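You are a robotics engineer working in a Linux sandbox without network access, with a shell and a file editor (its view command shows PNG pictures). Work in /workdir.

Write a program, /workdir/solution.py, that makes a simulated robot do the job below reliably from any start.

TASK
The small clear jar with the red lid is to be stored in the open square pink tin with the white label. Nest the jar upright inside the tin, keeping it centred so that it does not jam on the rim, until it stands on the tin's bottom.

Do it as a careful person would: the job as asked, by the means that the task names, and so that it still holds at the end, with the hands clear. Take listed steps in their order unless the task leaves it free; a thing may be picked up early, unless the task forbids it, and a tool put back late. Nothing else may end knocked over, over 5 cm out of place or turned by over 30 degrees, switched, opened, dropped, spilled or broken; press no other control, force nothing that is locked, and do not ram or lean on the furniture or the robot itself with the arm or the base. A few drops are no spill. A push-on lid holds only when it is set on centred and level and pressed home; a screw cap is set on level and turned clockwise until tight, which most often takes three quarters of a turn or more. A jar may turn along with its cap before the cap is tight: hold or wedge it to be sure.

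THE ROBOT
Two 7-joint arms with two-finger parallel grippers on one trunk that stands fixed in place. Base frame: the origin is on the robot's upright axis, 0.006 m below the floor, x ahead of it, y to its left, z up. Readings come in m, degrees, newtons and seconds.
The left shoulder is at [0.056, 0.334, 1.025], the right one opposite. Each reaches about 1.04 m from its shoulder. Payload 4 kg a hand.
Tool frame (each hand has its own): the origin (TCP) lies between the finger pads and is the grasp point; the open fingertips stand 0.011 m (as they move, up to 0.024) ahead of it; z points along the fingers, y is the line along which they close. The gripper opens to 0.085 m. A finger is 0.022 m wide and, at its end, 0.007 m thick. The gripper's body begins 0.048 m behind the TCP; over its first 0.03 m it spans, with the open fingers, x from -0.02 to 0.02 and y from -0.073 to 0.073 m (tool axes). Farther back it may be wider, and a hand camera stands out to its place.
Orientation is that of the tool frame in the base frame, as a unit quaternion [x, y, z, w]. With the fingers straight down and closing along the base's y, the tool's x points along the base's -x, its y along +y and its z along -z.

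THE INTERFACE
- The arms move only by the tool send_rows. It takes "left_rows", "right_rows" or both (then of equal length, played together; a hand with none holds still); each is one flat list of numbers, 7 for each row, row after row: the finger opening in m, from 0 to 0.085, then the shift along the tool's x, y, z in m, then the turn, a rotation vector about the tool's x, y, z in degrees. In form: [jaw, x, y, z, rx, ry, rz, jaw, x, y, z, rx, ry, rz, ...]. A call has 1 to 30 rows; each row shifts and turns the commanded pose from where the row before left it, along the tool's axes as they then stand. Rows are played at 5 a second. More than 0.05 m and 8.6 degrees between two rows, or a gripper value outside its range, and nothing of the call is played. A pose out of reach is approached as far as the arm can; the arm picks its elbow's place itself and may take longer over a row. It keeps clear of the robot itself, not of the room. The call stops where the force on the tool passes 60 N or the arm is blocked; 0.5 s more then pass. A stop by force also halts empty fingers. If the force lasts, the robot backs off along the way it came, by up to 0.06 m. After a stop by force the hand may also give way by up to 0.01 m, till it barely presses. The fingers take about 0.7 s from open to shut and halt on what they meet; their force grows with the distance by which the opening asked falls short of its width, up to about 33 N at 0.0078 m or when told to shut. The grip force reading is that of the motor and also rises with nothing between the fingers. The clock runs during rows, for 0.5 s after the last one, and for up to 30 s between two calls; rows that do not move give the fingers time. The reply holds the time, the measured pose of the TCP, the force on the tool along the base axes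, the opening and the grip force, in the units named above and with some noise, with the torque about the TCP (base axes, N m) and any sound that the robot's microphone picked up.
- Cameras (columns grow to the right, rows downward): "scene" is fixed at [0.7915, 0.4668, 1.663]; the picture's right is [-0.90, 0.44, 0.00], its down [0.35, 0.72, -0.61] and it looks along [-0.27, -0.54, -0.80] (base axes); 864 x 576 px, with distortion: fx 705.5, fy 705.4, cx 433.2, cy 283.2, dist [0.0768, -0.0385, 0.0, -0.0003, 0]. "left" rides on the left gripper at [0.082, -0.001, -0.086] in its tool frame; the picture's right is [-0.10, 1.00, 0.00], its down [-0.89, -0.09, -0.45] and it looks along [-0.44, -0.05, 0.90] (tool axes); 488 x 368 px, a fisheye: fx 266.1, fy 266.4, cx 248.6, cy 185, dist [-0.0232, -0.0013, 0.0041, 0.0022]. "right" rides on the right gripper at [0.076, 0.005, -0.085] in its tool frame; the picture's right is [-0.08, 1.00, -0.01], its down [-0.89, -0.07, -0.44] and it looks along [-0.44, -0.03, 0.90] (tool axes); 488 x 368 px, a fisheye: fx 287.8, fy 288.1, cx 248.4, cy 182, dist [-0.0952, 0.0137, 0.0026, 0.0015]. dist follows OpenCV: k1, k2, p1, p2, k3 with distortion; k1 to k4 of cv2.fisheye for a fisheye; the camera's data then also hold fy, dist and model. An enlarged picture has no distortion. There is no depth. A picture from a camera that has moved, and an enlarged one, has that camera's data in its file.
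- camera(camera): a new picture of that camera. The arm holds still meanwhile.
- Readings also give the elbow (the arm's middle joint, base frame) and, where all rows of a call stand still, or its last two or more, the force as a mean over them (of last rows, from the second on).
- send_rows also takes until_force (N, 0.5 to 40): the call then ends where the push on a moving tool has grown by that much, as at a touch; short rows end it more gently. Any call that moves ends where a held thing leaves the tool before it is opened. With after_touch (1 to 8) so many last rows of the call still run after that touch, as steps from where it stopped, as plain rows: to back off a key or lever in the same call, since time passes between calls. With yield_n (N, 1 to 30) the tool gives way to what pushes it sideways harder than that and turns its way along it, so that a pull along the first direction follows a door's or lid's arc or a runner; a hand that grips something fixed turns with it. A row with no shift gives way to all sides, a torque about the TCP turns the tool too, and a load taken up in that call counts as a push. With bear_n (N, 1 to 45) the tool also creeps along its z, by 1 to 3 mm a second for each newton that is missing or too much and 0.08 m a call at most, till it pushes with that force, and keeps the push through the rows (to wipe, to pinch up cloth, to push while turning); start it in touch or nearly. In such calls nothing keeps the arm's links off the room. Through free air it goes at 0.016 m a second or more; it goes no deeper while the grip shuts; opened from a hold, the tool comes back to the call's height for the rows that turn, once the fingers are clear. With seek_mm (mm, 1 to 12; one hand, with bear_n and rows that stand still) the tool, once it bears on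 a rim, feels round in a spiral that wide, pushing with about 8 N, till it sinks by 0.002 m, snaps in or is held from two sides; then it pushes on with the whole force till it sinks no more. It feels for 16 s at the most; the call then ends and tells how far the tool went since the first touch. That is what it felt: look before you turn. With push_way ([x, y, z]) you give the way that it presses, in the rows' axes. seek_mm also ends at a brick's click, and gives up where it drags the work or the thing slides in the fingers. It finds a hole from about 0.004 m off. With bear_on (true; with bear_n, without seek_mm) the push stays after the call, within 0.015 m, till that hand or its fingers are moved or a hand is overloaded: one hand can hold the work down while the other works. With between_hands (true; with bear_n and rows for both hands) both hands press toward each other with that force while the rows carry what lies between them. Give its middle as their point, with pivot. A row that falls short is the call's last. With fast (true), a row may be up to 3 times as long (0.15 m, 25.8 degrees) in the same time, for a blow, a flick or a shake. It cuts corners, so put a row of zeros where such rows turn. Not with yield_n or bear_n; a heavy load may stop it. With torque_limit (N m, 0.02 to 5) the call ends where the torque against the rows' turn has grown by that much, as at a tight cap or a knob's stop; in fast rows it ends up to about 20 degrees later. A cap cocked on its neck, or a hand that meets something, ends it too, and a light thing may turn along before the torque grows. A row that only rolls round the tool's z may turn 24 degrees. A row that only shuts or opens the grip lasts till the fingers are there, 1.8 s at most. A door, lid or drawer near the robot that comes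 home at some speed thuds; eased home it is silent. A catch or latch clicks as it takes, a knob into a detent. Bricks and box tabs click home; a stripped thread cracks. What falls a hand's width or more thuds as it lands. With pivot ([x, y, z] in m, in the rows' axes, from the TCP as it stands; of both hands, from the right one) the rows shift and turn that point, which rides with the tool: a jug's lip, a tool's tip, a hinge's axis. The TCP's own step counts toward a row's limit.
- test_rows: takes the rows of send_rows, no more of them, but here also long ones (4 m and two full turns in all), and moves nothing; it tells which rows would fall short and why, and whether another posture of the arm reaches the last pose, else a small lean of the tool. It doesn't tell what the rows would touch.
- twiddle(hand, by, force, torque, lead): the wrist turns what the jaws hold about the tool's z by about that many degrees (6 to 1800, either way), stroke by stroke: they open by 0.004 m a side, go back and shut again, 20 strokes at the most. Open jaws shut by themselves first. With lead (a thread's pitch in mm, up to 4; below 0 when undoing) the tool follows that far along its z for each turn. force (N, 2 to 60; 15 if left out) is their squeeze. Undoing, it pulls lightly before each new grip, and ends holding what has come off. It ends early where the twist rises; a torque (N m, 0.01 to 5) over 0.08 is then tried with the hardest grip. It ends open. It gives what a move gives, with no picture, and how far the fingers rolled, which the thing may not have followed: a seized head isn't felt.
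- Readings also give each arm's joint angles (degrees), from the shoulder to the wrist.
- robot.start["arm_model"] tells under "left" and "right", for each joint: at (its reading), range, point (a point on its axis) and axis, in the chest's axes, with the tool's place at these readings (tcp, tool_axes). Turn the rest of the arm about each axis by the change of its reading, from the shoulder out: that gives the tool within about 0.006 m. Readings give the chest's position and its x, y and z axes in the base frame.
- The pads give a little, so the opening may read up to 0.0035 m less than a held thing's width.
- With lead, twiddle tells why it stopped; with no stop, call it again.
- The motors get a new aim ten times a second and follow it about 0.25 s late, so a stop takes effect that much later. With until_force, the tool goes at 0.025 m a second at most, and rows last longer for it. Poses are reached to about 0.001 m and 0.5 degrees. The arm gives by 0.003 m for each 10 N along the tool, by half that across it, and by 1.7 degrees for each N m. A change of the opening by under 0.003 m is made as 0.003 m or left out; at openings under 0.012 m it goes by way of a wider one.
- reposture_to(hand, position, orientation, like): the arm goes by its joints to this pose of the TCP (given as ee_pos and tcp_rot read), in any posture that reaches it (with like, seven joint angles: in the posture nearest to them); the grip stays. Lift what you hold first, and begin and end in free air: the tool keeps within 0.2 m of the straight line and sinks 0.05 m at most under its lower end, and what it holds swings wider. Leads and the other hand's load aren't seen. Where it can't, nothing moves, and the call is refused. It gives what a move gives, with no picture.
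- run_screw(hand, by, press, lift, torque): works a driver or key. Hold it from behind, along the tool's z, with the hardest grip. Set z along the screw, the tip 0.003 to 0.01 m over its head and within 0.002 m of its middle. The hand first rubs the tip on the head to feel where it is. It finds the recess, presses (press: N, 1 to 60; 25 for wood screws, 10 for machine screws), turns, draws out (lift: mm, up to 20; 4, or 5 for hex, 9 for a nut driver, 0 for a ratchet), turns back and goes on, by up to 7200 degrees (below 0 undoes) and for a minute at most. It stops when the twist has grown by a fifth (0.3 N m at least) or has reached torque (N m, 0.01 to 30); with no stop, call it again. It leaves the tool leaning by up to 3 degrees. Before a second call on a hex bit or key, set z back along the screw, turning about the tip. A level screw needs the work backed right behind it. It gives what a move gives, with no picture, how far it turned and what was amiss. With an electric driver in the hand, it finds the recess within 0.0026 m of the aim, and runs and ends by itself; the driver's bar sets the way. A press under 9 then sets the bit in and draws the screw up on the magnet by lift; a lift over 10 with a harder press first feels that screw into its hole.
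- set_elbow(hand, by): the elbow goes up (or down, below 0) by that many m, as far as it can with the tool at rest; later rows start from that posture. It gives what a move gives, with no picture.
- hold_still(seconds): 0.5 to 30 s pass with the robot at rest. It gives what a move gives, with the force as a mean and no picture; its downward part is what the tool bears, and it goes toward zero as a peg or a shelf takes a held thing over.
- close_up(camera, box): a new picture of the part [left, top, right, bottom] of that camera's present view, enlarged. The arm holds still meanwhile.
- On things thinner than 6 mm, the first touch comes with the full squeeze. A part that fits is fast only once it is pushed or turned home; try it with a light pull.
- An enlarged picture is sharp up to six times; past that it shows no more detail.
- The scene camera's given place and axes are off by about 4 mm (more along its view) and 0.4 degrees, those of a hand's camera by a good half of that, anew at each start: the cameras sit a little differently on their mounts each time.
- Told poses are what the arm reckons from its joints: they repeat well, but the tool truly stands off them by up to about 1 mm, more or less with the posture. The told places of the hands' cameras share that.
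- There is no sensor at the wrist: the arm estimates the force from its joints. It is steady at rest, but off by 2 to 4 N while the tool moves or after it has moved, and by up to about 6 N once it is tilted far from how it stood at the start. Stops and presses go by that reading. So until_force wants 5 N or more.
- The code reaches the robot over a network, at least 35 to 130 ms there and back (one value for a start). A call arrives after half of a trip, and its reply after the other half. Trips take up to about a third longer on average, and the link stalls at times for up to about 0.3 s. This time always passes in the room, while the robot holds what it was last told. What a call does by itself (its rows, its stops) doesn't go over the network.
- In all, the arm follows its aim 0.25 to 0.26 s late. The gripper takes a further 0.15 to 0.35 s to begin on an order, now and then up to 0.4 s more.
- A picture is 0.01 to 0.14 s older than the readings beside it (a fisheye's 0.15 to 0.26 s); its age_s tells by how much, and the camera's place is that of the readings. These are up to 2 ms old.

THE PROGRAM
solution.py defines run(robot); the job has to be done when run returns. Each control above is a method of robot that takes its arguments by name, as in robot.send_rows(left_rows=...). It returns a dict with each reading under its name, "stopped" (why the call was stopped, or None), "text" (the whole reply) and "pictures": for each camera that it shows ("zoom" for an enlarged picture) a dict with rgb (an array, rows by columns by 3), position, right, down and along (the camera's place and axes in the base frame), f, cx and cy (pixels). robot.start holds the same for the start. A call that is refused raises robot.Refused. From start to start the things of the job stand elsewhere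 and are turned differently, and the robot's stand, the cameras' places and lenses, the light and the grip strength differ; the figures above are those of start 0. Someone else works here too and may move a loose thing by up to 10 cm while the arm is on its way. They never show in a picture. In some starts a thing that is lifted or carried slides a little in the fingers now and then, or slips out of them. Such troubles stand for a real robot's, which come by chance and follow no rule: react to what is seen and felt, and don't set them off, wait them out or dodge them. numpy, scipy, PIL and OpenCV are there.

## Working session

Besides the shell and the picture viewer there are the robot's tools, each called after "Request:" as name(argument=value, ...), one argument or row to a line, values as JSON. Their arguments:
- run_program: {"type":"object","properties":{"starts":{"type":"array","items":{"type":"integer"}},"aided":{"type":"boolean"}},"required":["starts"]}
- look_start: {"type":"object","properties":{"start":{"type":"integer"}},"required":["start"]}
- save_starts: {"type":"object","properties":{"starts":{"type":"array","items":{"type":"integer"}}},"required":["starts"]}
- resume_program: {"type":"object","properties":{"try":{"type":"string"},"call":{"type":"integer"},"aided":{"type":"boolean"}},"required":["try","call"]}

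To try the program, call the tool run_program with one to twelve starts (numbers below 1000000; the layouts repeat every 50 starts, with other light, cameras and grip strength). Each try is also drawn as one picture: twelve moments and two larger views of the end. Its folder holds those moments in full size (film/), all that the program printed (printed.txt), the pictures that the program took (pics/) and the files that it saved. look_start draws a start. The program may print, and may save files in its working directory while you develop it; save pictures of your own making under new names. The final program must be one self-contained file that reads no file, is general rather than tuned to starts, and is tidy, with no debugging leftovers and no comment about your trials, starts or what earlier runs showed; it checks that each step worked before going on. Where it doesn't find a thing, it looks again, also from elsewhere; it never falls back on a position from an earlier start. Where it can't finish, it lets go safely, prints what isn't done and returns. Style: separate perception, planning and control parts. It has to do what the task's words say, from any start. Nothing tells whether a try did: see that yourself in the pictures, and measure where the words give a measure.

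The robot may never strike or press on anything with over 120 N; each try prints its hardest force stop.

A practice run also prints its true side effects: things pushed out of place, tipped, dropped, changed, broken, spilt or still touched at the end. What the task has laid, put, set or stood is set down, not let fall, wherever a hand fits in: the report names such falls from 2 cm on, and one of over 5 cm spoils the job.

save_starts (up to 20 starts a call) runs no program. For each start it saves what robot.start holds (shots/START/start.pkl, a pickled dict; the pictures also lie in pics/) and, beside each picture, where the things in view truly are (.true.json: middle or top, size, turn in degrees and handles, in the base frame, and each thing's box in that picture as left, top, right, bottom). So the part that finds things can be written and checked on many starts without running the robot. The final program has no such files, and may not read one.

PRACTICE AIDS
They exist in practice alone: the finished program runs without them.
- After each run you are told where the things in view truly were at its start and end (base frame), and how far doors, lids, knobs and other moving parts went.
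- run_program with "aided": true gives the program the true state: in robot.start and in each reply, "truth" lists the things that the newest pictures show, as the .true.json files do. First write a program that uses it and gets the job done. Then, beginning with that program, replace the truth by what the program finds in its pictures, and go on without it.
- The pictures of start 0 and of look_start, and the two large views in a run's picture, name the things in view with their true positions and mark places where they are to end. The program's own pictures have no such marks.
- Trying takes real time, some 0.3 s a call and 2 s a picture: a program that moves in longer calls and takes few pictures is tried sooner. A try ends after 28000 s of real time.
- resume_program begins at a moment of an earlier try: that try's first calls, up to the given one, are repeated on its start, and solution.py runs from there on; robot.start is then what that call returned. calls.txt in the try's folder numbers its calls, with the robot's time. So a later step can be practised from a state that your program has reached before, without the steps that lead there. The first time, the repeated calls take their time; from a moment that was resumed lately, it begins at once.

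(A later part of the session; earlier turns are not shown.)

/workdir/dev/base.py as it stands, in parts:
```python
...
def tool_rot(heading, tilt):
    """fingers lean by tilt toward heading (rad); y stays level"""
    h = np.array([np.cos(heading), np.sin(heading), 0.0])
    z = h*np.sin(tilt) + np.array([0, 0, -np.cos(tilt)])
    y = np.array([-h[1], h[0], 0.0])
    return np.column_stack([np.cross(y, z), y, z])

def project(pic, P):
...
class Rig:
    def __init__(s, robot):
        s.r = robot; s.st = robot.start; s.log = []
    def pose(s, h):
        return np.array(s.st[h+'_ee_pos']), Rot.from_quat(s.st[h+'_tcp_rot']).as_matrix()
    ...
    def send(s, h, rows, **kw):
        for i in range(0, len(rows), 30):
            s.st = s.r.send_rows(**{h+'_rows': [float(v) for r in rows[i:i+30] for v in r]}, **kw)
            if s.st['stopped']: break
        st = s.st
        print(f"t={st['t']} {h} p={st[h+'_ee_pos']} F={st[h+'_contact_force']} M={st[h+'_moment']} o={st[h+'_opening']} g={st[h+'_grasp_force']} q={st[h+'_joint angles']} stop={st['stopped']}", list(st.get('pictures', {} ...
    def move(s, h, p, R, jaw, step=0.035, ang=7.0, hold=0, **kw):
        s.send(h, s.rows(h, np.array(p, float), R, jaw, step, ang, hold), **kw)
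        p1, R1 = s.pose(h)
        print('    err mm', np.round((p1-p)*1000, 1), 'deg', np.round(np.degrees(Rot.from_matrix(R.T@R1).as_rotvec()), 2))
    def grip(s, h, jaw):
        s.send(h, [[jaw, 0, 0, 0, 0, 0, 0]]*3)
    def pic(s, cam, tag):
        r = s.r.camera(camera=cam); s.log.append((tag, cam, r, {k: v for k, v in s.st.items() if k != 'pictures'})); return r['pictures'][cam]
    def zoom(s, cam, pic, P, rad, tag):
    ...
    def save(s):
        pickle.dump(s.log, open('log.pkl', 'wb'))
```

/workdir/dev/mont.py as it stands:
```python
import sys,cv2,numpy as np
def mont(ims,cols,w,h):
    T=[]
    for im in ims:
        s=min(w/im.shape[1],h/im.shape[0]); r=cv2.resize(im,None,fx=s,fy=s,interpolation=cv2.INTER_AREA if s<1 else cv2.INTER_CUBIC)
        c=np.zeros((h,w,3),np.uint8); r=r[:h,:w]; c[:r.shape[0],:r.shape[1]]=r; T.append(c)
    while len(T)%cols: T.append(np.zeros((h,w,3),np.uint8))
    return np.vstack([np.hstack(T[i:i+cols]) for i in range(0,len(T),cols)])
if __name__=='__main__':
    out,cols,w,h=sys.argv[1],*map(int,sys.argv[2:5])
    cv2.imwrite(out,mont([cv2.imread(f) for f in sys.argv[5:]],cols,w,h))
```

View /workdir/pics/a.png

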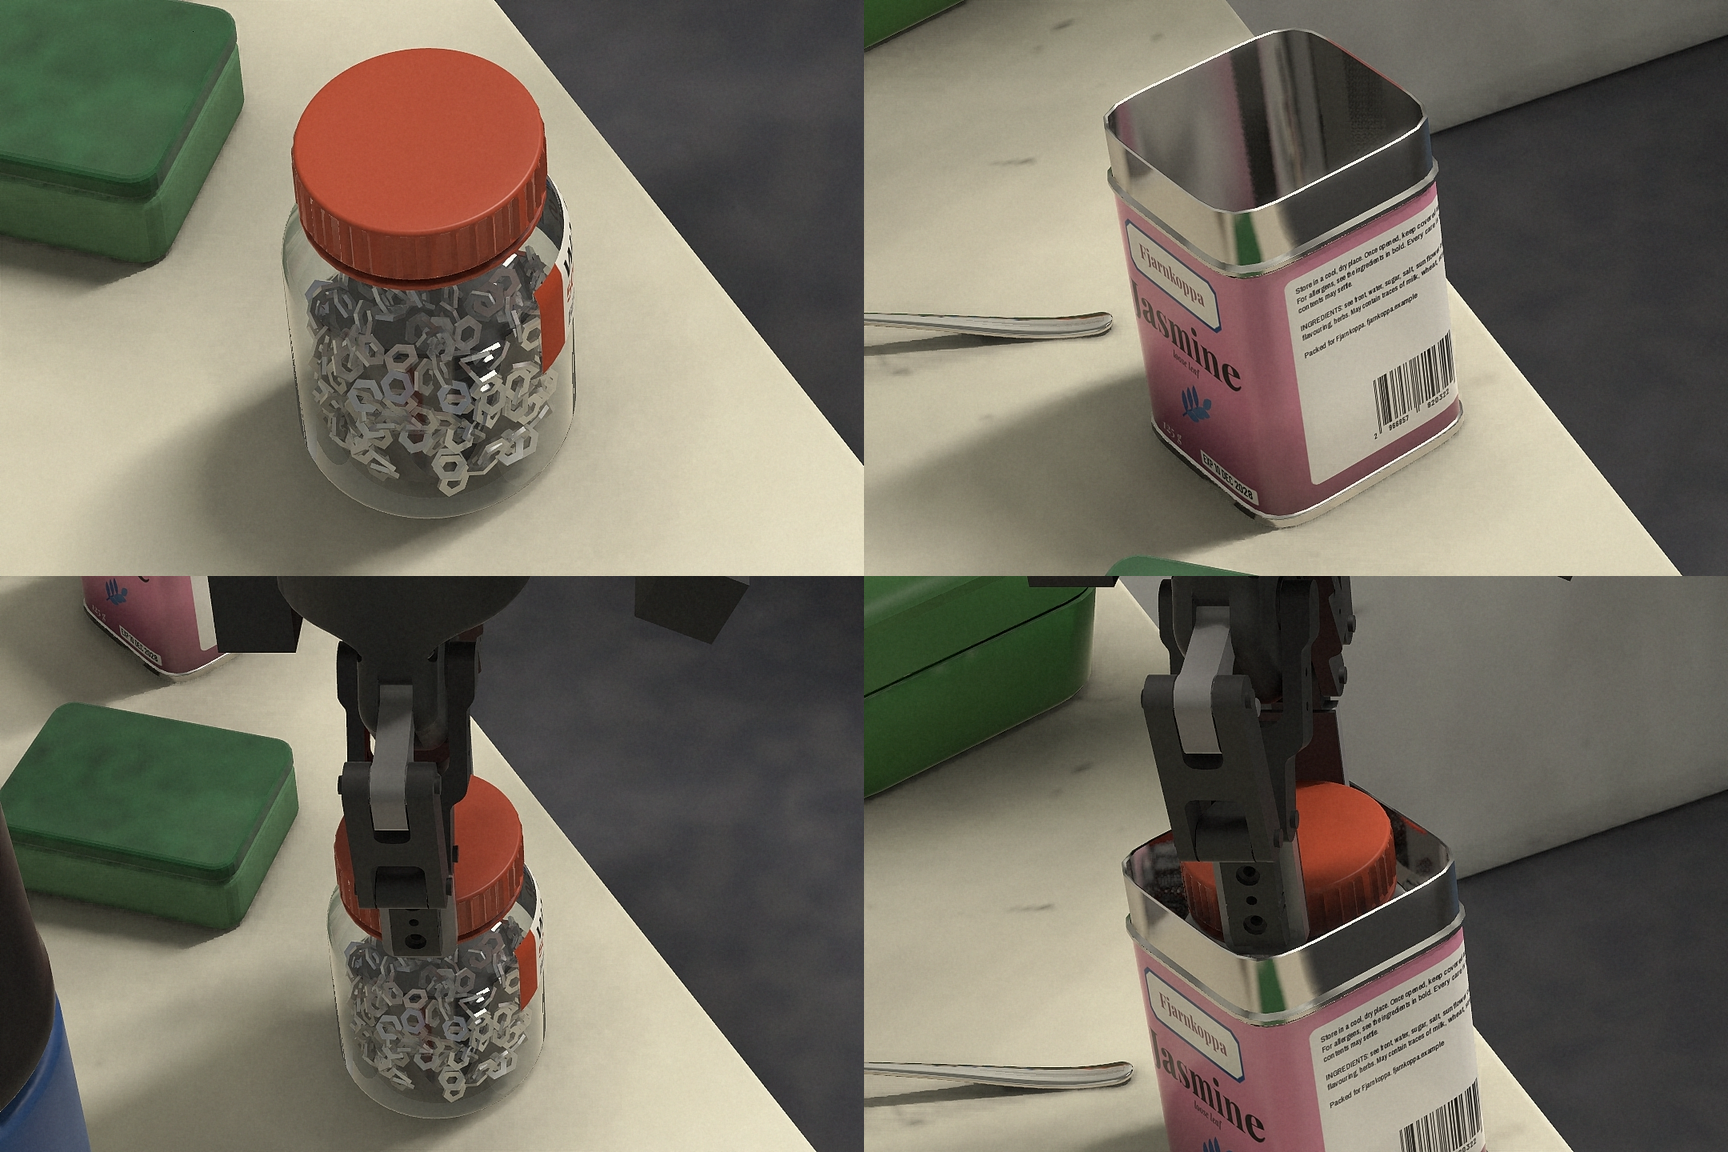

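View /workdir/pics/b.png

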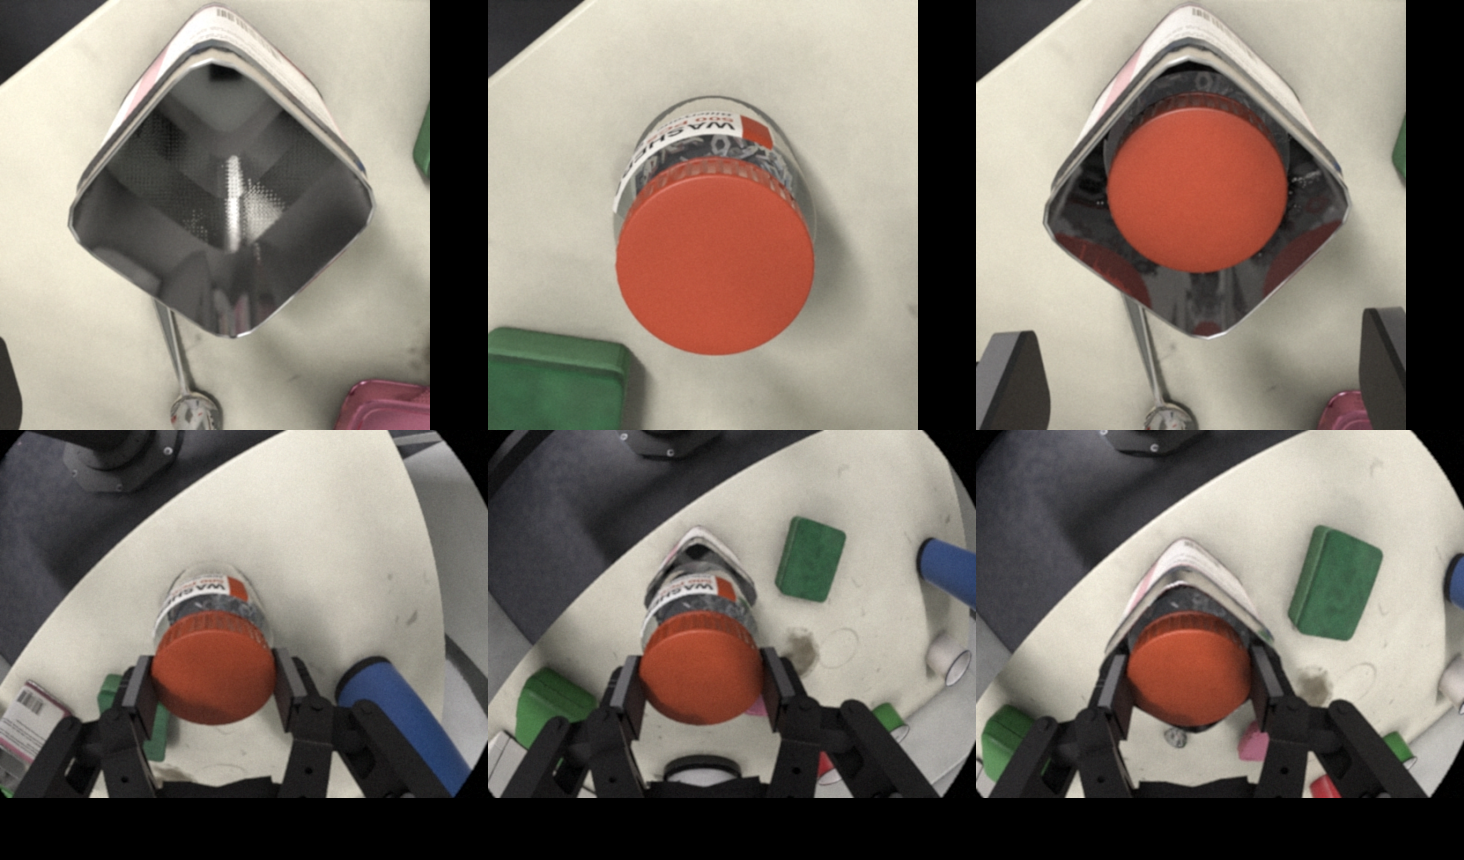

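```bash
cd /workdir; sed -i 's/^        print(f"t={st/        if s.verbose: print(f"t={st/; s/^        print(.    err mm/        if s.verbose: print('"'"'    err mm/; s/^        print(.zoom., tag.*$//; s/s.r = robot; s.st = robot.start/s.verbose = False; s.r = robot; s.st = robot.start/' dev/base.py
cat > dev/e2.py <<'EOF'
def run(robot):
    g = Rig(robot)
    T = {t['name']: t for t in robot.start['truth']}
    tin = np.array(T['tea tin']['centre']); rim = T['tea tin']['foot_top_z'][1]
    sc = robot.start['pictures']['scene']
    h = 'right'
    for name, yaw in (('diag', (T['tea tin']['yaw']+45+45) % 90-45), ('face', (T['tea tin']['yaw']+45) % 90-45)):
        R = tool_rot(np.radians(yaw), 0)
        g.move(h, [tin[0], tin[1], rim+0.08], R, 0.045)
        g.move(h, [tin[0], tin[1], rim+0.04], R, 0.045)
        for dz in (20, 18, 16, 14, 12, 9, 5, 0, -5, -10, -14):
            g.move(h, [tin[0], tin[1], rim+dz/1000], R, 0.045, step=0.005, until_force=8)
            stop = g.st['stopped']
            g.send(h, [[0.045+0.004*i, 0, 0, 0, 0, 0, 0] for i in range(1, 9)]+[[0.077, 0, 0, 0, 0, 0, 0]]*2)
            st = g.st
            print(name, dz, st[h+'_ee_pos'], 'open', st[h+'_opening'], st[h+'_grasp_force'], st[h+'_contact_force'], bool(stop), bool(st['stopped']))
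            if dz in (14, 0): g.zoom('scene', sc, [tin[0], tin[1], rim], 0.06, name)
            g.grip(h, 0.045)
        g.move(h, [tin[0], tin[1], rim+0.08], R, 0.045, step=0.01)
EOF
cat dev/base.py dev/e2.py > solution.py
```

```text
(no output)
```

Request:
run_program(
  starts=[24],
  aided=true,
)

```text
start 24: the program ran to its end; ended at 138 s after 76 calls; force stops 0; side effects: none; picture: runs/004_start24/film.png
truly, at the start (base frame, m): trim jar middle [0.485, 0.125, 0.839], turned -97.0 degrees; tea tin middle [0.498, -0.123, 0.848], turned 109.0 degrees; sponge middle [0.55, -0.001, 0.807]; flask cup middle [0.646, 0.223, 1.023], turned 4.0 degrees; teaspoon middle [0.608, -0.216, 0.798], turned -18.0 degrees; lid middle [0.734, -0.132, 0.8], turned 48.0 degrees
truly, at the end (base frame, m): trim jar middle [0.485, 0.125, 0.839], turned -97.0 degrees; tea tin middle [0.49, -0.146, 0.848], turned 105.0 degrees; sponge middle [0.55, -0.001, 0.807]; teaspoon middle [0.608, -0.216, 0.798], turned -18.0 degrees; lid middle [0.734, -0.132, 0.8], turned 48.0 degrees; flask cup middle [0.646, 0.223, 1.023], turned 4.0 degrees; vacuum flask middle [0.646, 0.223, 0.918], turned 4.0 degrees; lunch box lid middle [0.59, -0.497, 0.858], turned to -0.0 degrees (shut 0.0, open 105.0); lunch box middle [0.592, -0.496, 0.813], turned -66.0 degrees
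truly, parts that move: lunch box lid turns from 0 (shut) to 105 (open) degrees: -0 at the start, -0 to -0 on the way, -0 at the end
diag 20 [0.498, -0.1234, 0.9243] open 0.0769 0.1 [-0.4, 1.2, 0.2] False False
diag 18 [0.4981, -0.1224, 0.9221] open 0.0776 0.1 [-0.8, -0.1, 0.0] False False
diag 16 [0.4975, -0.1233, 0.9202] open 0.0776 0.0 [-0.1, -0.4, -1.0] False False
diag 14 [0.4986, -0.1216, 0.9249] open 0.0776 0.0 [-1.0, -0.2, -0.4] True False
diag 12 [0.4984, -0.1212, 0.9253] open 0.0772 0.1 [0.4, -0.9, -1.4] True False
diag 9 [0.4993, -0.1213, 0.9254] open 0.0772 0.0 [0.9, -1.1, 0.1] True False
diag 5 [0.4988, -0.1217, 0.9254] open 0.0769 0.0 [-0.1, -0.8, 0.1] True False
diag 0 [0.499, -0.1221, 0.925] open 0.0769 0.0 [-1.3, -0.3, -0.7] True False
diag -5 [0.4988, -0.1219, 0.9245] open 0.0769 0.2 [0.7, -1.1, 0.3] True False
diag -10 [0.4988, -0.1216, 0.9252] open 0.0769 0.2 [0.1, -0.1, -1.2] True False
diag -14 [0.4982, -0.1234, 0.8897] open 0.0776 0.0 [0.8, 0.5, 0.5] False False
face 20 [0.4975, -0.1219, 0.9238] open 0.0776 0.1 [-0.1, -0.6, 0.3] False False
face 18 [0.4986, -0.1238, 0.9228] open 0.0769 0.0 [-0.2, 0.5, -0.4] False False
face 16 [0.4975, -0.1221, 0.9201] open 0.0769 0.1 [0.4, 0.6, -0.5] False False
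face 14 [0.4987, -0.1238, 0.9179] open 0.0769 0.0 [0.4, 0.6, -1.2] False False
face 12 [0.4972, -0.1232, 0.9154] open 0.0769 0.0 [0.3, 1.5, -1.1] False False
face 9 [0.4982, -0.1225, 0.9135] open 0.0776 0.0 [-0.5, 0.9, 0.0] False False
face 5 [0.498, -0.1228, 0.9087] open 0.0772 0.1 [0.2, 0.2, 0.1] False False
face 0 [0.4976, -0.1235, 0.9044] open 0.0769 0.0 [0.0, 0.8, -0.5] False False
face -5 [0.4983, -0.1229, 0.8987] open 0.0776 0.1 [0.5, -0.4, 0.2] False False
face -10 [0.4986, -0.1229, 0.8944] open 0.0769 0.1 [-0.2, -1.1, -0.3] False False
face -14 [0.4975, -0.1228, 0.8902] open 0.0776 0.1 [0.2, -1.3, -0.1] False False
```

```bash
cd /workdir/runs/004_start24/pics; ls *zoom.png; python3 /workdir/dev/mont.py /workdir/pics/a.png 2 648 432 *zoom.png
```

```text
018_zoom.png
035_zoom.png
068_zoom.png
084_zoom.png
```

View /workdir/pics/a.png

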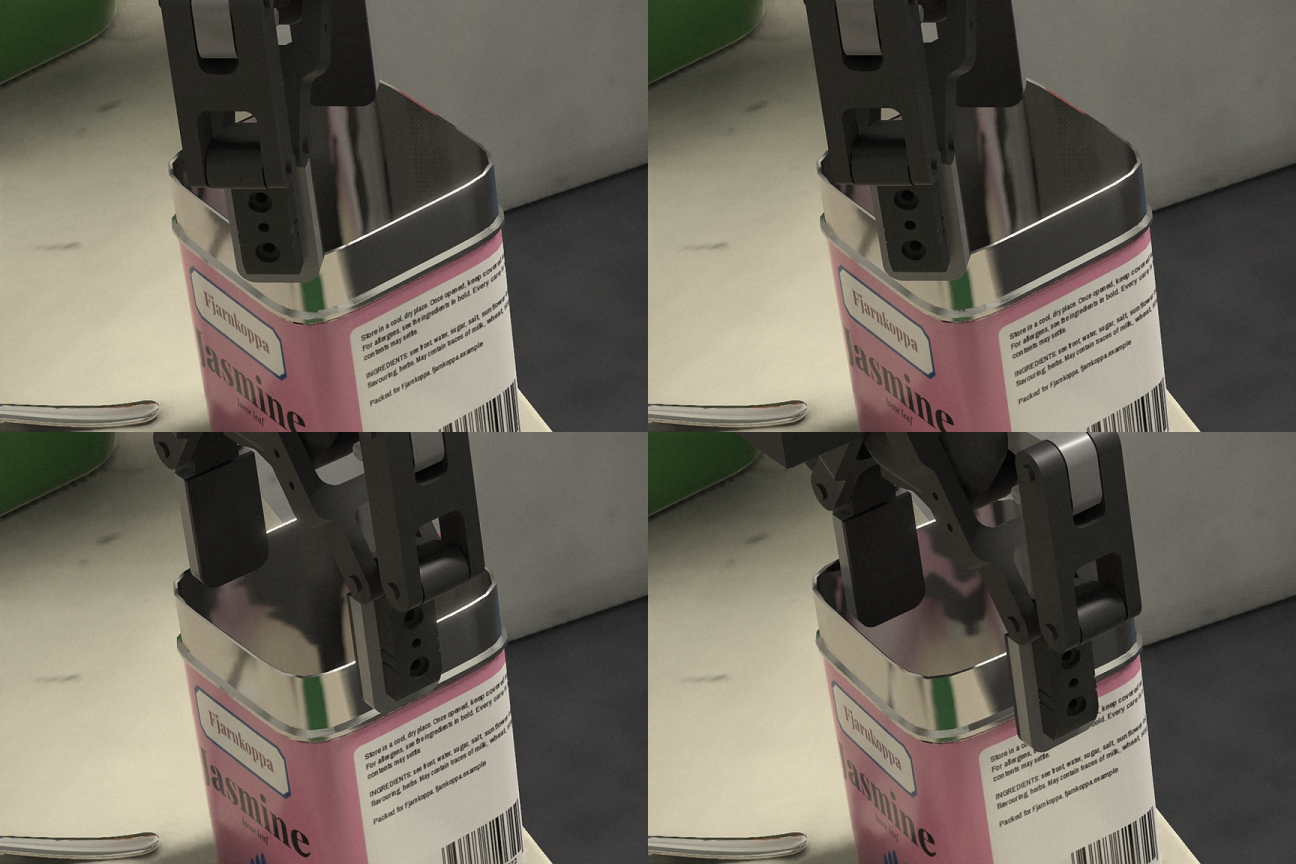

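```bash
cd /workdir; cat > dev/e2.py <<'EOF'
def run(robot):
    g = Rig(robot)
    T = {t['name']: t for t in robot.start['truth']}
    tin = np.array(T['tea tin']['centre']); rim = T['tea tin']['foot_top_z'][1]
    sc = robot.start['pictures']['scene']
    h = 'right'
    for name, yaw in (('diag', (T['tea tin']['yaw']+45+45) % 90-45), ('face', (T['tea tin']['yaw']+45) % 90-45)):
        R = tool_rot(np.radians(yaw), 0)
        g.move(h, [tin[0], tin[1], rim+0.08], R, 0.04)
        g.move(h, [tin[0], tin[1], rim+0.04], R, 0.04)
        for dz in (5, 0, -4, -8, -12, 9, 12, 14):
            g.move(h, [tin[0], tin[1], rim+dz/1000], R, 0.04, step=0.005, until_force=8)
            stop = g.st['stopped']
            top = 0.072 if name == 'diag' else 0.062
            g.send(h, [[o, 0, 0, 0, 0, 0, 0] for o in np.arange(0.044, top, 0.004)]+[[top, 0, 0, 0, 0, 0, 0]]*2)
            st = g.st
            g.zoom('scene', sc, [tin[0], tin[1], rim], 0.06, name)
            tr = [t for t in g.log[-1][2]['truth'] if t['name'] == 'tea tin']
            print(name, dz, st[h+'_ee_pos'], 'open', st[h+'_opening'], st[h+'_grasp_force'], st[h+'_contact_force'], bool(stop), bool(st['stopped']), [(t['centre'], t['yaw'], t['tilt']) for t in tr])
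            g.grip(h, 0.04)
        g.move(h, [tin[0], tin[1], rim+0.08], R, 0.04, step=0.01)
    g.save()
EOF
cat dev/base.py dev/e2.py > solution.py
```

```text
(no output)
```

Request:
run_program(
  starts=[24],
  aided=true,
)

```text
start 24: the program ran to its end; ended at 100 s after 70 calls; force stops 0; side effects: none; picture: runs/005_start24/film.png
truly, at the start (base frame, m): trim jar middle [0.485, 0.125, 0.839], turned -97.0 degrees; tea tin middle [0.498, -0.123, 0.848], turned 109.0 degrees; sponge middle [0.55, -0.001, 0.807]; flask cup middle [0.646, 0.223, 1.023], turned 4.0 degrees; teaspoon middle [0.608, -0.216, 0.798], turned -18.0 degrees; lid middle [0.734, -0.132, 0.8], turned 48.0 degrees
truly, at the end (base frame, m): trim jar middle [0.485, 0.125, 0.839], turned -97.0 degrees; tea tin middle [0.566, -0.139, 0.848], turned 110.0 degrees; sponge middle [0.55, -0.001, 0.807]; teaspoon middle [0.608, -0.216, 0.798], turned -18.0 degrees; lid middle [0.734, -0.132, 0.8], turned 48.0 degrees; flask cup middle [0.646, 0.223, 1.023], turned 4.0 degrees; vacuum flask middle [0.646, 0.223, 0.918], turned 4.0 degrees; lunch box lid middle [0.59, -0.497, 0.858], turned to -0.0 degrees (shut 0.0, open 105.0); lunch box middle [0.592, -0.496, 0.813], turned -66.0 degrees
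truly, parts that move: lunch box lid turns from 0 (shut) to 105 (open) degrees: -0 at the start, -0 to -0 on the way, -0 at the end
diag 5 [0.4971, -0.1232, 0.9091] open 0.072 0.1 [0.9, 1.7, -0.5] False False [([0.566, -0.139, 0.848], 110.0, 0)]
diag 0 [0.4987, -0.1227, 0.9043] open 0.0724 0.1 [0.6, -0.3, 0.0] False False [([0.566, -0.139, 0.848], 110.0, 0)]
diag -4 [0.497, -0.1233, 0.8996] open 0.072 0.0 [1.0, -0.3, 0.4] False False [([0.566, -0.139, 0.848], 110.0, 0)]
diag -8 [0.498, -0.123, 0.8958] open 0.0727 0.0 [-0.2, -0.4, 0.6] False False [([0.566, -0.139, 0.848], 110.0, 0)]
diag -12 [0.4981, -0.123, 0.8926] open 0.0724 0.1 [0.5, 0.5, 0.4] False False [([0.566, -0.139, 0.848], 110.0, 0)]
diag 9 [0.4984, -0.1227, 0.9129] open 0.072 0.0 [1.0, -1.1, -0.2] False False [([0.566, -0.139, 0.848], 110.0, 0)]
diag 12 [0.4979, -0.1233, 0.9158] open 0.072 0.0 [0.6, -0.1, -0.5] False False [([0.566, -0.139, 0.848], 110.0, 0)]
diag 14 [0.4977, -0.123, 0.9179] open 0.0727 0.1 [0.8, -1.6, 0.9] False False [([0.566, -0.139, 0.848], 110.0, 0)]
face 5 [0.4979, -0.1227, 0.9093] open 0.0628 0.0 [0.0, -0.3, -0.6] False False [([0.566, -0.139, 0.848], 110.0, 0)]
face 0 [0.498, -0.1227, 0.9038] open 0.0632 0.1 [1.5, -0.8, -0.3] False False [([0.566, -0.139, 0.848], 110.0, 0)]
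face -4 [0.4977, -0.1234, 0.9003] open 0.0628 0.1 [2.0, 0.0, -0.5] False False [([0.566, -0.139, 0.848], 110.0, 0)]
face -8 [0.4978, -0.1228, 0.8957] open 0.0632 0.1 [0.8, -0.2, -0.7] False False [([0.566, -0.139, 0.848], 110.0, 0)]
face -12 [0.4983, -0.1235, 0.892] open 0.0632 0.1 [0.1, 0.7, 0.0] False False [([0.566, -0.139, 0.848], 110.0, 0)]
face 9 [0.4977, -0.1229, 0.9132] open 0.0608 0.0 [1.2, 0.7, -0.9] False False [([0.566, -0.139, 0.848], 110.0, 0)]
face 12 [0.4989, -0.1229, 0.9159] open 0.0628 0.0 [1.0, -0.5, -0.3] False False [([0.566, -0.139, 0.848], 110.0, 0)]
face 14 [0.4977, -0.1234, 0.918] open 0.0632 0.0 [1.2, -0.8, -0.4] False False [([0.566, -0.139, 0.848], 110.0, 0)]
```

```bash
cd /workdir; python3 - <<'EOF'
s=open('dev/e2.py').read()
s=s.replace("""        g.move(h, [tin[0], tin[1], rim+0.04], R, 0.04)
""","""        g.move(h, [tin[0], tin[1], rim+0.04], R, 0.04, hold=3)
        g.pic('scene', 'x'); T = {t['name']: t for t in g.log[-1][2]['truth']}; tin = np.array(T['tea tin']['centre'])
        yaw += (T['tea tin']['yaw']-yaw0+45) % 90-45
        R = tool_rot(np.radians(yaw), 0)
        g.move(h, [tin[0], tin[1], rim+0.04], R, 0.04)
""").replace("    h = 'right'\n","    h = 'right'; yaw0 = T['tea tin']['yaw']\n")
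open('dev/e2.py','w').write(s)
EOF
cat dev/base.py dev/e2.py > solution.py
```

```text
(no output)
```

Request:
run_program(
  starts=[24],
  aided=true,
)

```text
start 24: the program ran to its end; ended at 284 s after 74 calls; force stops 0; side effects: tea tin was pushed out of place; tea tin is still touched; picture: runs/006_start24/film.png
truly, at the start (base frame, m): trim jar middle [0.485, 0.125, 0.839], turned -97.0 degrees; tea tin middle [0.498, -0.123, 0.848], turned 109.0 degrees; sponge middle [0.55, -0.001, 0.807]; flask cup middle [0.646, 0.223, 1.023], turned 4.0 degrees; teaspoon middle [0.608, -0.216, 0.798], turned -18.0 degrees; lid middle [0.734, -0.132, 0.8], turned 48.0 degrees
truly, at the end (base frame, m): trim jar middle [0.485, 0.125, 0.839], turned -97.0 degrees; tea tin middle [0.499, -0.124, 0.937], turned 110.0 degrees; sponge middle [0.55, -0.001, 0.807]; teaspoon middle [0.608, -0.216, 0.798], turned -18.0 degrees; lid middle [0.734, -0.132, 0.8], turned 48.0 degrees; flask cup middle [0.646, 0.223, 1.023], turned 4.0 degrees; vacuum flask middle [0.646, 0.223, 0.918], turned 4.0 degrees; lunch box lid middle [0.59, -0.497, 0.858], turned to -0.0 degrees (shut 0.0, open 105.0); lunch box middle [0.592, -0.496, 0.813], turned -66.0 degrees
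truly, parts that move: lunch box lid turns from 0 (shut) to 105 (open) degrees: -0 at the start, -0 to -0 on the way, -0 at the end
diag 5 [0.4982, -0.1224, 0.9109] open 0.0707 0.0 [0.5, -0.5, 1.4] False False [([0.498, -0.122, 0.848], 109.0, 0)]
diag 0 [0.4983, -0.1226, 0.9047] open 0.0716 0.1 [-0.6, -1.3, 3.6] False False [([0.498, -0.123, 0.848], 109.0, 0)]
diag -4 [0.4982, -0.1228, 0.9014] open 0.0716 0.0 [-0.6, -1.1, 3.4] False False [([0.498, -0.123, 0.848], 109.0, 0)]
diag -8 [0.4981, -0.1235, 0.8956] open 0.0497 0.1 [1.7, -0.3, 0.8] False False [([0.498, -0.123, 0.848], 109.0, 0)]
diag -12 [0.498, -0.1228, 0.8928] open 0.0481 0.0 [1.1, 0.0, 0.6] False False [([0.498, -0.123, 0.848], 109.0, 0)]
diag 9 [0.4978, -0.1226, 0.9161] open 0.0635 0.0 [0.9, -0.5, 4.8] False False [([0.498, -0.123, 0.848], 109.0, 0)]
diag 12 [0.4976, -0.123, 0.9151] open 0.0733 0.1 [0.4, 0.6, -3.7] False False [([0.498, -0.123, 0.849], 109.0, 0)]
diag 14 [0.4975, -0.1231, 0.917] open 0.0733 0.0 [0.0, -0.2, -2.0] False False [([0.498, -0.123, 0.851], 109.0, 0)]
face 5 [0.4982, -0.1257, 0.9097] open 0.0619 0.1 [-0.3, 0.0, 1.2] False False [([0.498, -0.126, 0.848], 110.0, 0)]
face 0 [0.4978, -0.126, 0.9044] open 0.0641 1.1 [-0.3, -0.1, 0.7] False False [([0.499, -0.125, 0.848], 110.0, 0)]
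face -4 [0.4979, -0.1254, 0.9018] open 0.0625 0.1 [0.3, -1.0, 2.7] False False [([0.499, -0.125, 0.848], 110.0, 0)]
face -8 [0.4979, -0.125, 0.8982] open 0.0616 0.2 [0.6, -0.6, 4.3] False False [([0.498, -0.118, 0.848], 110.0, 0)]
face -12 [0.4994, -0.1247, 0.8942] open 0.0392 0.1 [0.5, 0.2, -0.6] False False [([0.5, -0.124, 0.848], 110.0, 0)]
face 9 [0.4975, -0.1278, 0.9099] open 0.0392 0.1 [1.0, -0.1, -2.5] False False [([0.499, -0.127, 0.863], 110.0, 0)]
face 12 [0.4975, -0.1255, 0.9165] open 0.0396 0.1 [0.1, 0.7, -1.8] False False [([0.499, -0.125, 0.869], 110.0, 0)]
face 14 [0.4978, -0.1262, 0.9182] open 0.0396 0.1 [-0.1, -0.2, -2.3] False False [([0.499, -0.125, 0.871], 110.0, 0)]
```

```bash
cd /workdir/runs/006_start24/pics; Z=($(ls *zoom.png)); python3 /workdir/dev/mont.py /workdir/pics/a.png 3 576 384 ${Z[0]} ${Z[1]} ${Z[3]} ${Z[7]} ${Z[8]} ${Z[12]}
```

```text
(no output)
```

View /workdir/pics/a.png

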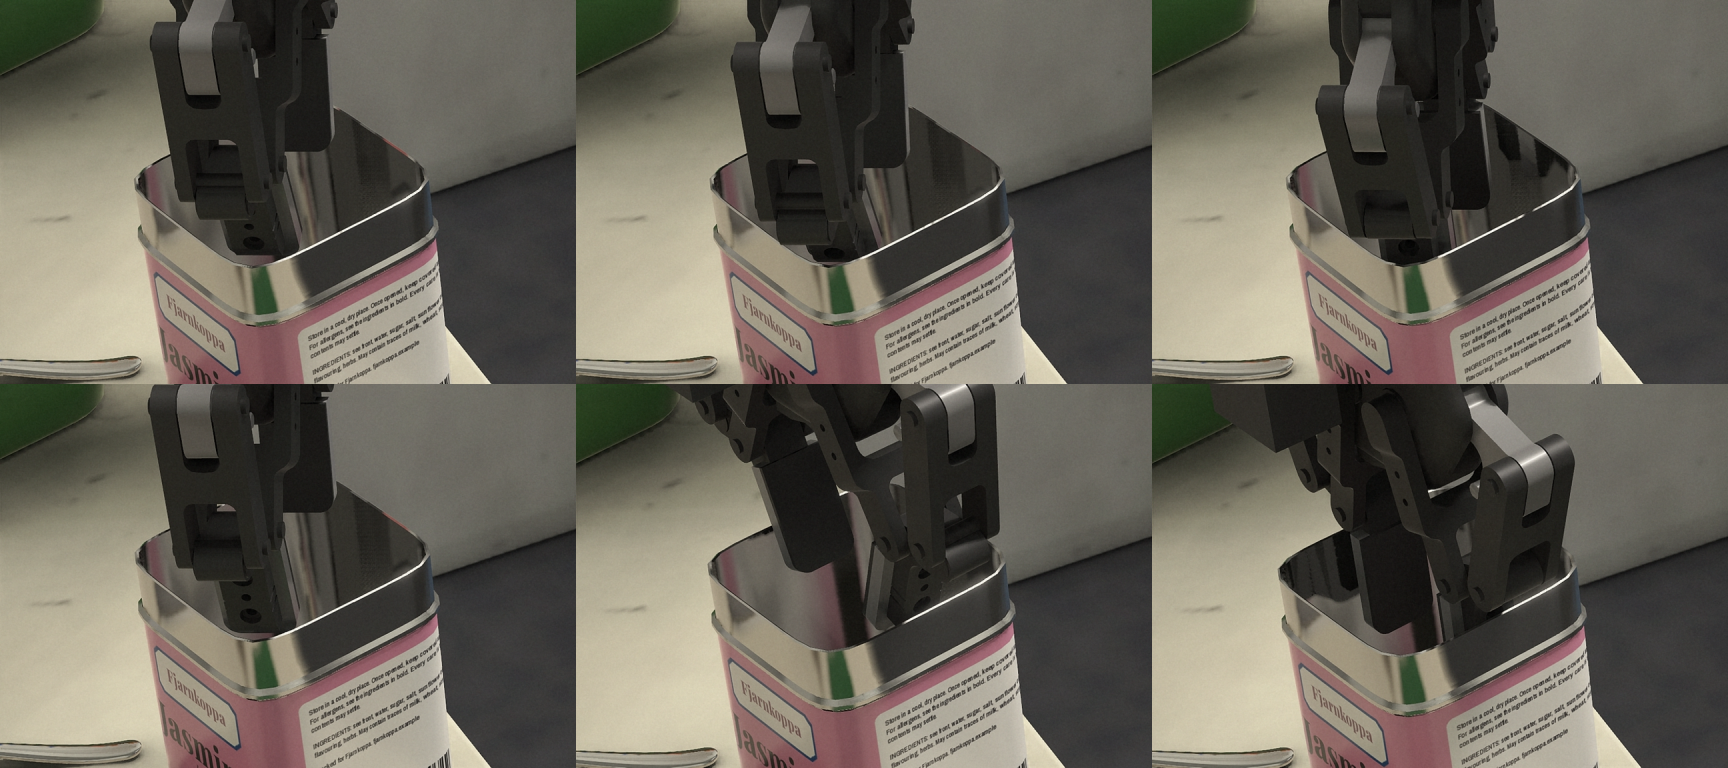

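```bash
cd /workdir; cat > dev/meas.py <<'EOF'
import sys; sys.path.insert(0,'dev')
from base import *
from mont import mont
L=pickle.load(open('runs/003_start24/log.pkl','rb'))
def rect(pic,c,yaw,half=0.05,res=0.000125):
    n=int(round(2*half/res)); u=(np.arange(n)-n/2)*res
    X,Y=np.meshgrid(u,u); a=np.radians(yaw)
    P=np.column_stack([c[0]+X.ravel()*np.cos(a)-Y.ravel()*np.sin(a),c[1]+X.ravel()*np.sin(a)+Y.ravel()*np.cos(a),np.full(n*n,c[2])])
    uv=project(pic,P).astype(np.float32).reshape(n,n,2)
    im=cv2.remap(np.ascontiguousarray(pic['rgb'][...,::-1]),uv[...,0],uv[...,1],cv2.INTER_CUBIC)
    for k in range(0,n,40):
        for j in range(0,n,40): cv2.circle(im,(k,j),1,(0,255,255),-1)
    return im
for i,l in enumerate(L): print(i,l[0],l[1])
Z=lambda i:L[i][2]['pictures']['zoom']
ims=[rect(Z(1),[0.498,-0.123,0.904],109),rect(Z(3),[0.498,-0.123,0.904],109),rect(Z(0),[0.485,0.125,0.886],0),Z(15)['rgb'][:,150:726,::-1]]
cv2.imwrite('pics/a.png',mont(ims,2,800,800))
EOF
python3 dev/meas.py >/dev/null
```

```text
(no output)
```

View /workdir/pics/a.png

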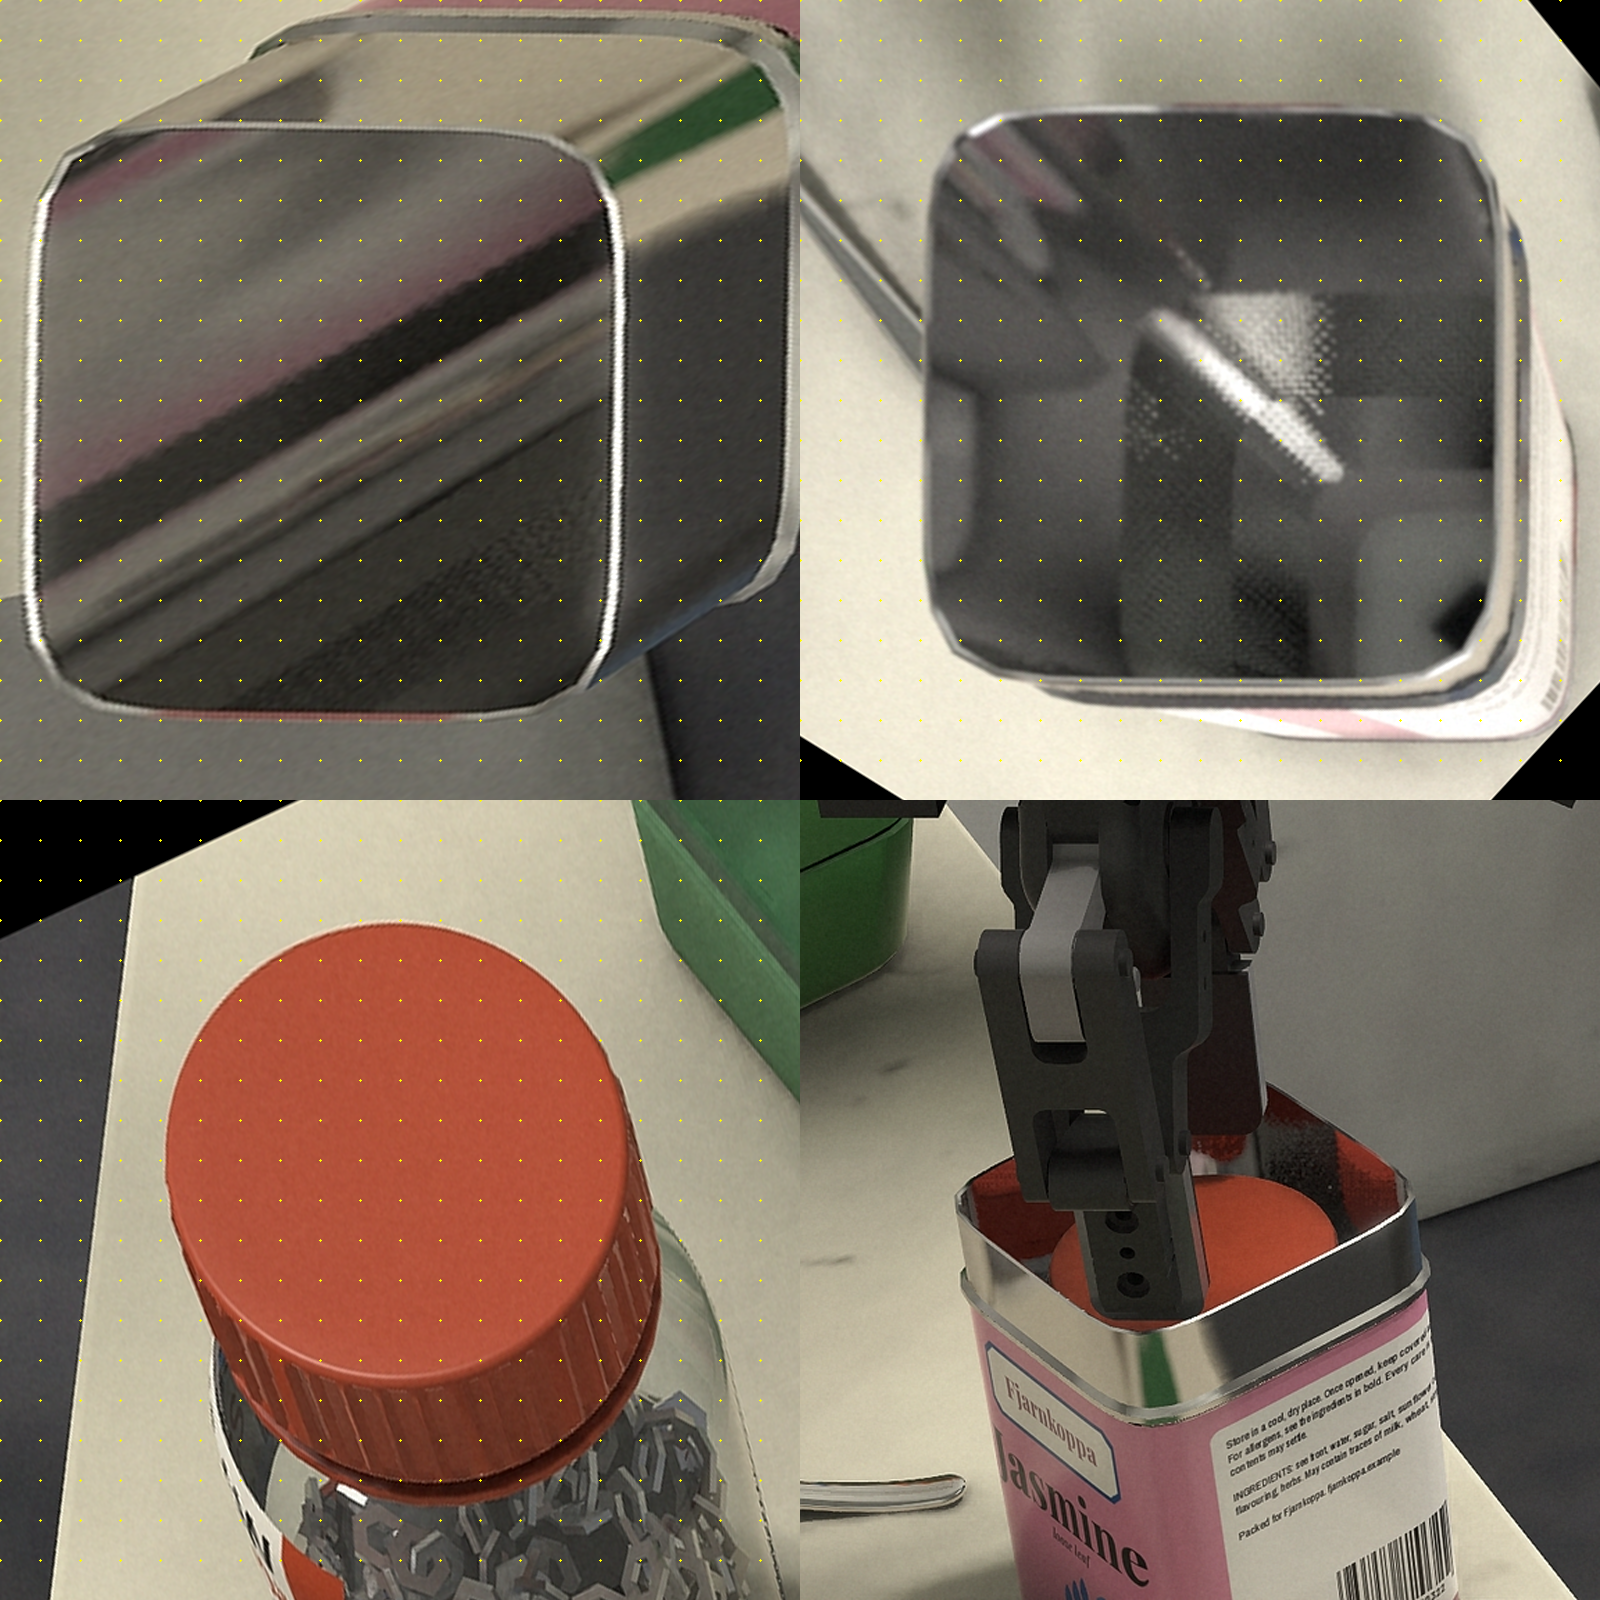

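```bash
cd /workdir; cat > dev/e3.py <<'EOF'
def run(robot):
    g = Rig(robot)
    def truth():
        g.pic('scene', 'x'); return {t['name']: t for t in g.log[-1][2]['truth']}['tea tin']
    t = truth(); tin = np.array(t['centre']); rim = t['foot_top_z'][1]
    h = 'right'
    g.move(h, [tin[0], tin[1], rim+0.06], tool_rot(0, 0), 0.03, hold=10)
    for name, off, jaw, ax, amp in (('diag', 45, 0.03, 1, 0.021), ('diag', 45, 0.048, 1, 0.011), ('diag', 45, 0.048, 0, 0.012), ('diag', 45, 0.03, 0, 0.021), ('face', 0, 0.03, 1, 0.017), ('face', 0, 0.03, 0, 0.028)):
        t = truth(); tin = np.array(t['centre'])
        R = tool_rot(np.radians((t['yaw']+off+45) % 90-45), 0)
        g.move(h, [tin[0], tin[1], rim+0.04], R, jaw, hold=5)
        c = np.array([tin[0], tin[1], rim+0.008])
        g.move(h, c, R, jaw, step=0.005, until_force=8)
        out = []
        for sgn in (1, -1, 1, -1):
            g.move(h, c+sgn*amp*R[:, ax], R, jaw, step=0.002, hold=2)
            t = truth(); d = (g.pose(h)[0]-t['centre'])@R
            out.append(d[ax]*sgn)
            print('  ', sgn, np.round(d*1000, 1), t['yaw'], t['tilt'], g.st[h+'_opening'])
        print(name, jaw, 'axis', ax, 'play each side', round(np.mean(out)*1000, 2))
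        g.move(h, [*t['centre'][:2], rim+0.008], R, jaw, step=0.005)
        g.move(h, [*t['centre'][:2], rim+0.04], R, jaw, step=0.01)
EOF
cat dev/base.py dev/e3.py > solution.py
```

```text
(no output)
```

Request:
run_program(
  starts=[24],
  aided=true,
)

```text
start 24: the program ran to its end; ended at 149 s after 81 calls; force stops 0; side effects: none; picture: runs/007_start24/film.png
truly, at the start (base frame, m): trim jar middle [0.485, 0.125, 0.839], turned -97.0 degrees; tea tin middle [0.498, -0.123, 0.848], turned 109.0 degrees; sponge middle [0.55, -0.001, 0.807]; flask cup middle [0.646, 0.223, 1.023], turned 4.0 degrees; teaspoon middle [0.608, -0.216, 0.798], turned -18.0 degrees; lid middle [0.734, -0.132, 0.8], turned 48.0 degrees
truly, at the end (base frame, m): trim jar middle [0.485, 0.125, 0.839], turned -97.0 degrees; tea tin middle [0.518, -0.16, 0.848], turned 107.0 degrees; teaspoon middle [0.608, -0.216, 0.798], turned -18.0 degrees; sponge middle [0.55, -0.001, 0.807]; lid middle [0.734, -0.132, 0.8], turned 48.0 degrees; lunch box lid middle [0.59, -0.497, 0.858], turned to -0.0 degrees (shut 0.0, open 105.0); lunch box middle [0.592, -0.496, 0.813], turned -66.0 degrees; flask cup middle [0.646, 0.223, 1.023], turned 4.0 degrees; vacuum flask middle [0.646, 0.223, 0.918], turned 4.0 degrees; kettle lid middle [0.907, -0.357, 1.006], turned to -0.0 degrees (shut 0.0, open 82.0); kettle switch middle [0.843, -0.447, 0.829], turned to 0.0 degrees (shut 0.0, open 14.0)
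truly, parts that move: lunch box lid turns from 0 (shut) to 105 (open) degrees: -0 at the start, -0 to -0 on the way, -0 at the end; kettle switch turns from 0 (shut) to 14 (open) degrees: 0 at the start, 0 to 0 on the way, 0 at the end; kettle lid turns from 0 (shut) to 82 (open) degrees: -0 at the start, -0 to -0 on the way, -0 at the end
   1 [  0.9   8.8 -63.2] 111.0 0 0.0304
   -1 [  1.1  -9.6 -63.4] 106.0 0 0.0304
   1 [  1.4   9.5 -63.4] 112.0 0 0.0304
   -1 [ -0.1 -10.  -63.2] 110.0 0 0.0304
diag 0.03 axis 1 play each side 9.47
   1 [  0.4  -0.3 -64.5] 110.0 0 0.0484
   -1 [ -0.6  -0.7 -65. ] 111.0 0 0.0484
   1 [  1.2   0.3 -63.9] 112.0 0 0.0484
   -1 [  0.3  -0.  -63.9] 110.0 0 0.0484
diag 0.048 axis 1 play each side 0.2
   1 [  1.   -0.2 -64.2] 111.0 0 0.0484
   -1 [ -0.7  -0.  -64.4] 111.0 0 0.0484
   1 [  1.8  -0.1 -64.2] 110.0 0 0.0481
   -1 [ -1.2   0.5 -64.3] 110.0 0 0.0484
diag 0.048 axis 0 play each side 1.17
   1 [ 12.4  -0.3 -63.7] 110.0 0 0.0304
   -1 [-12.4  -0.3 -63.9] 109.0 0 0.0304
   1 [ 11.9  -0.3 -64.1] 108.0 0 0.0304
   -1 [-11.9   0.6 -63.9] 108.0 0 0.0304
diag 0.03 axis 0 play each side 12.14
   1 [  0.8   5.6 -63.9] 110.0 1 0.0304
   -1 [  1.4  -4.8 -64.7] 108.0 0 0.0304
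   1 [  1.4   9.1 -63. ] 109.0 5 0.0304
   -1 [  3.3  -6.6 -62.9] 107.0 1 0.0304
face 0.03 axis 1 play each side 6.53
   1 [ 21.    0.3 -64.8] 107.0 0 0.0304
   -1 [-20.7   0.3 -64.2] 107.0 0 0.0304
   1 [ 20.2  -0.2 -64.5] 107.0 0 0.0304
   -1 [-21.8  -0.3 -64.3] 107.0 1 0.0304
face 0.03 axis 0 play each side 20.93
```

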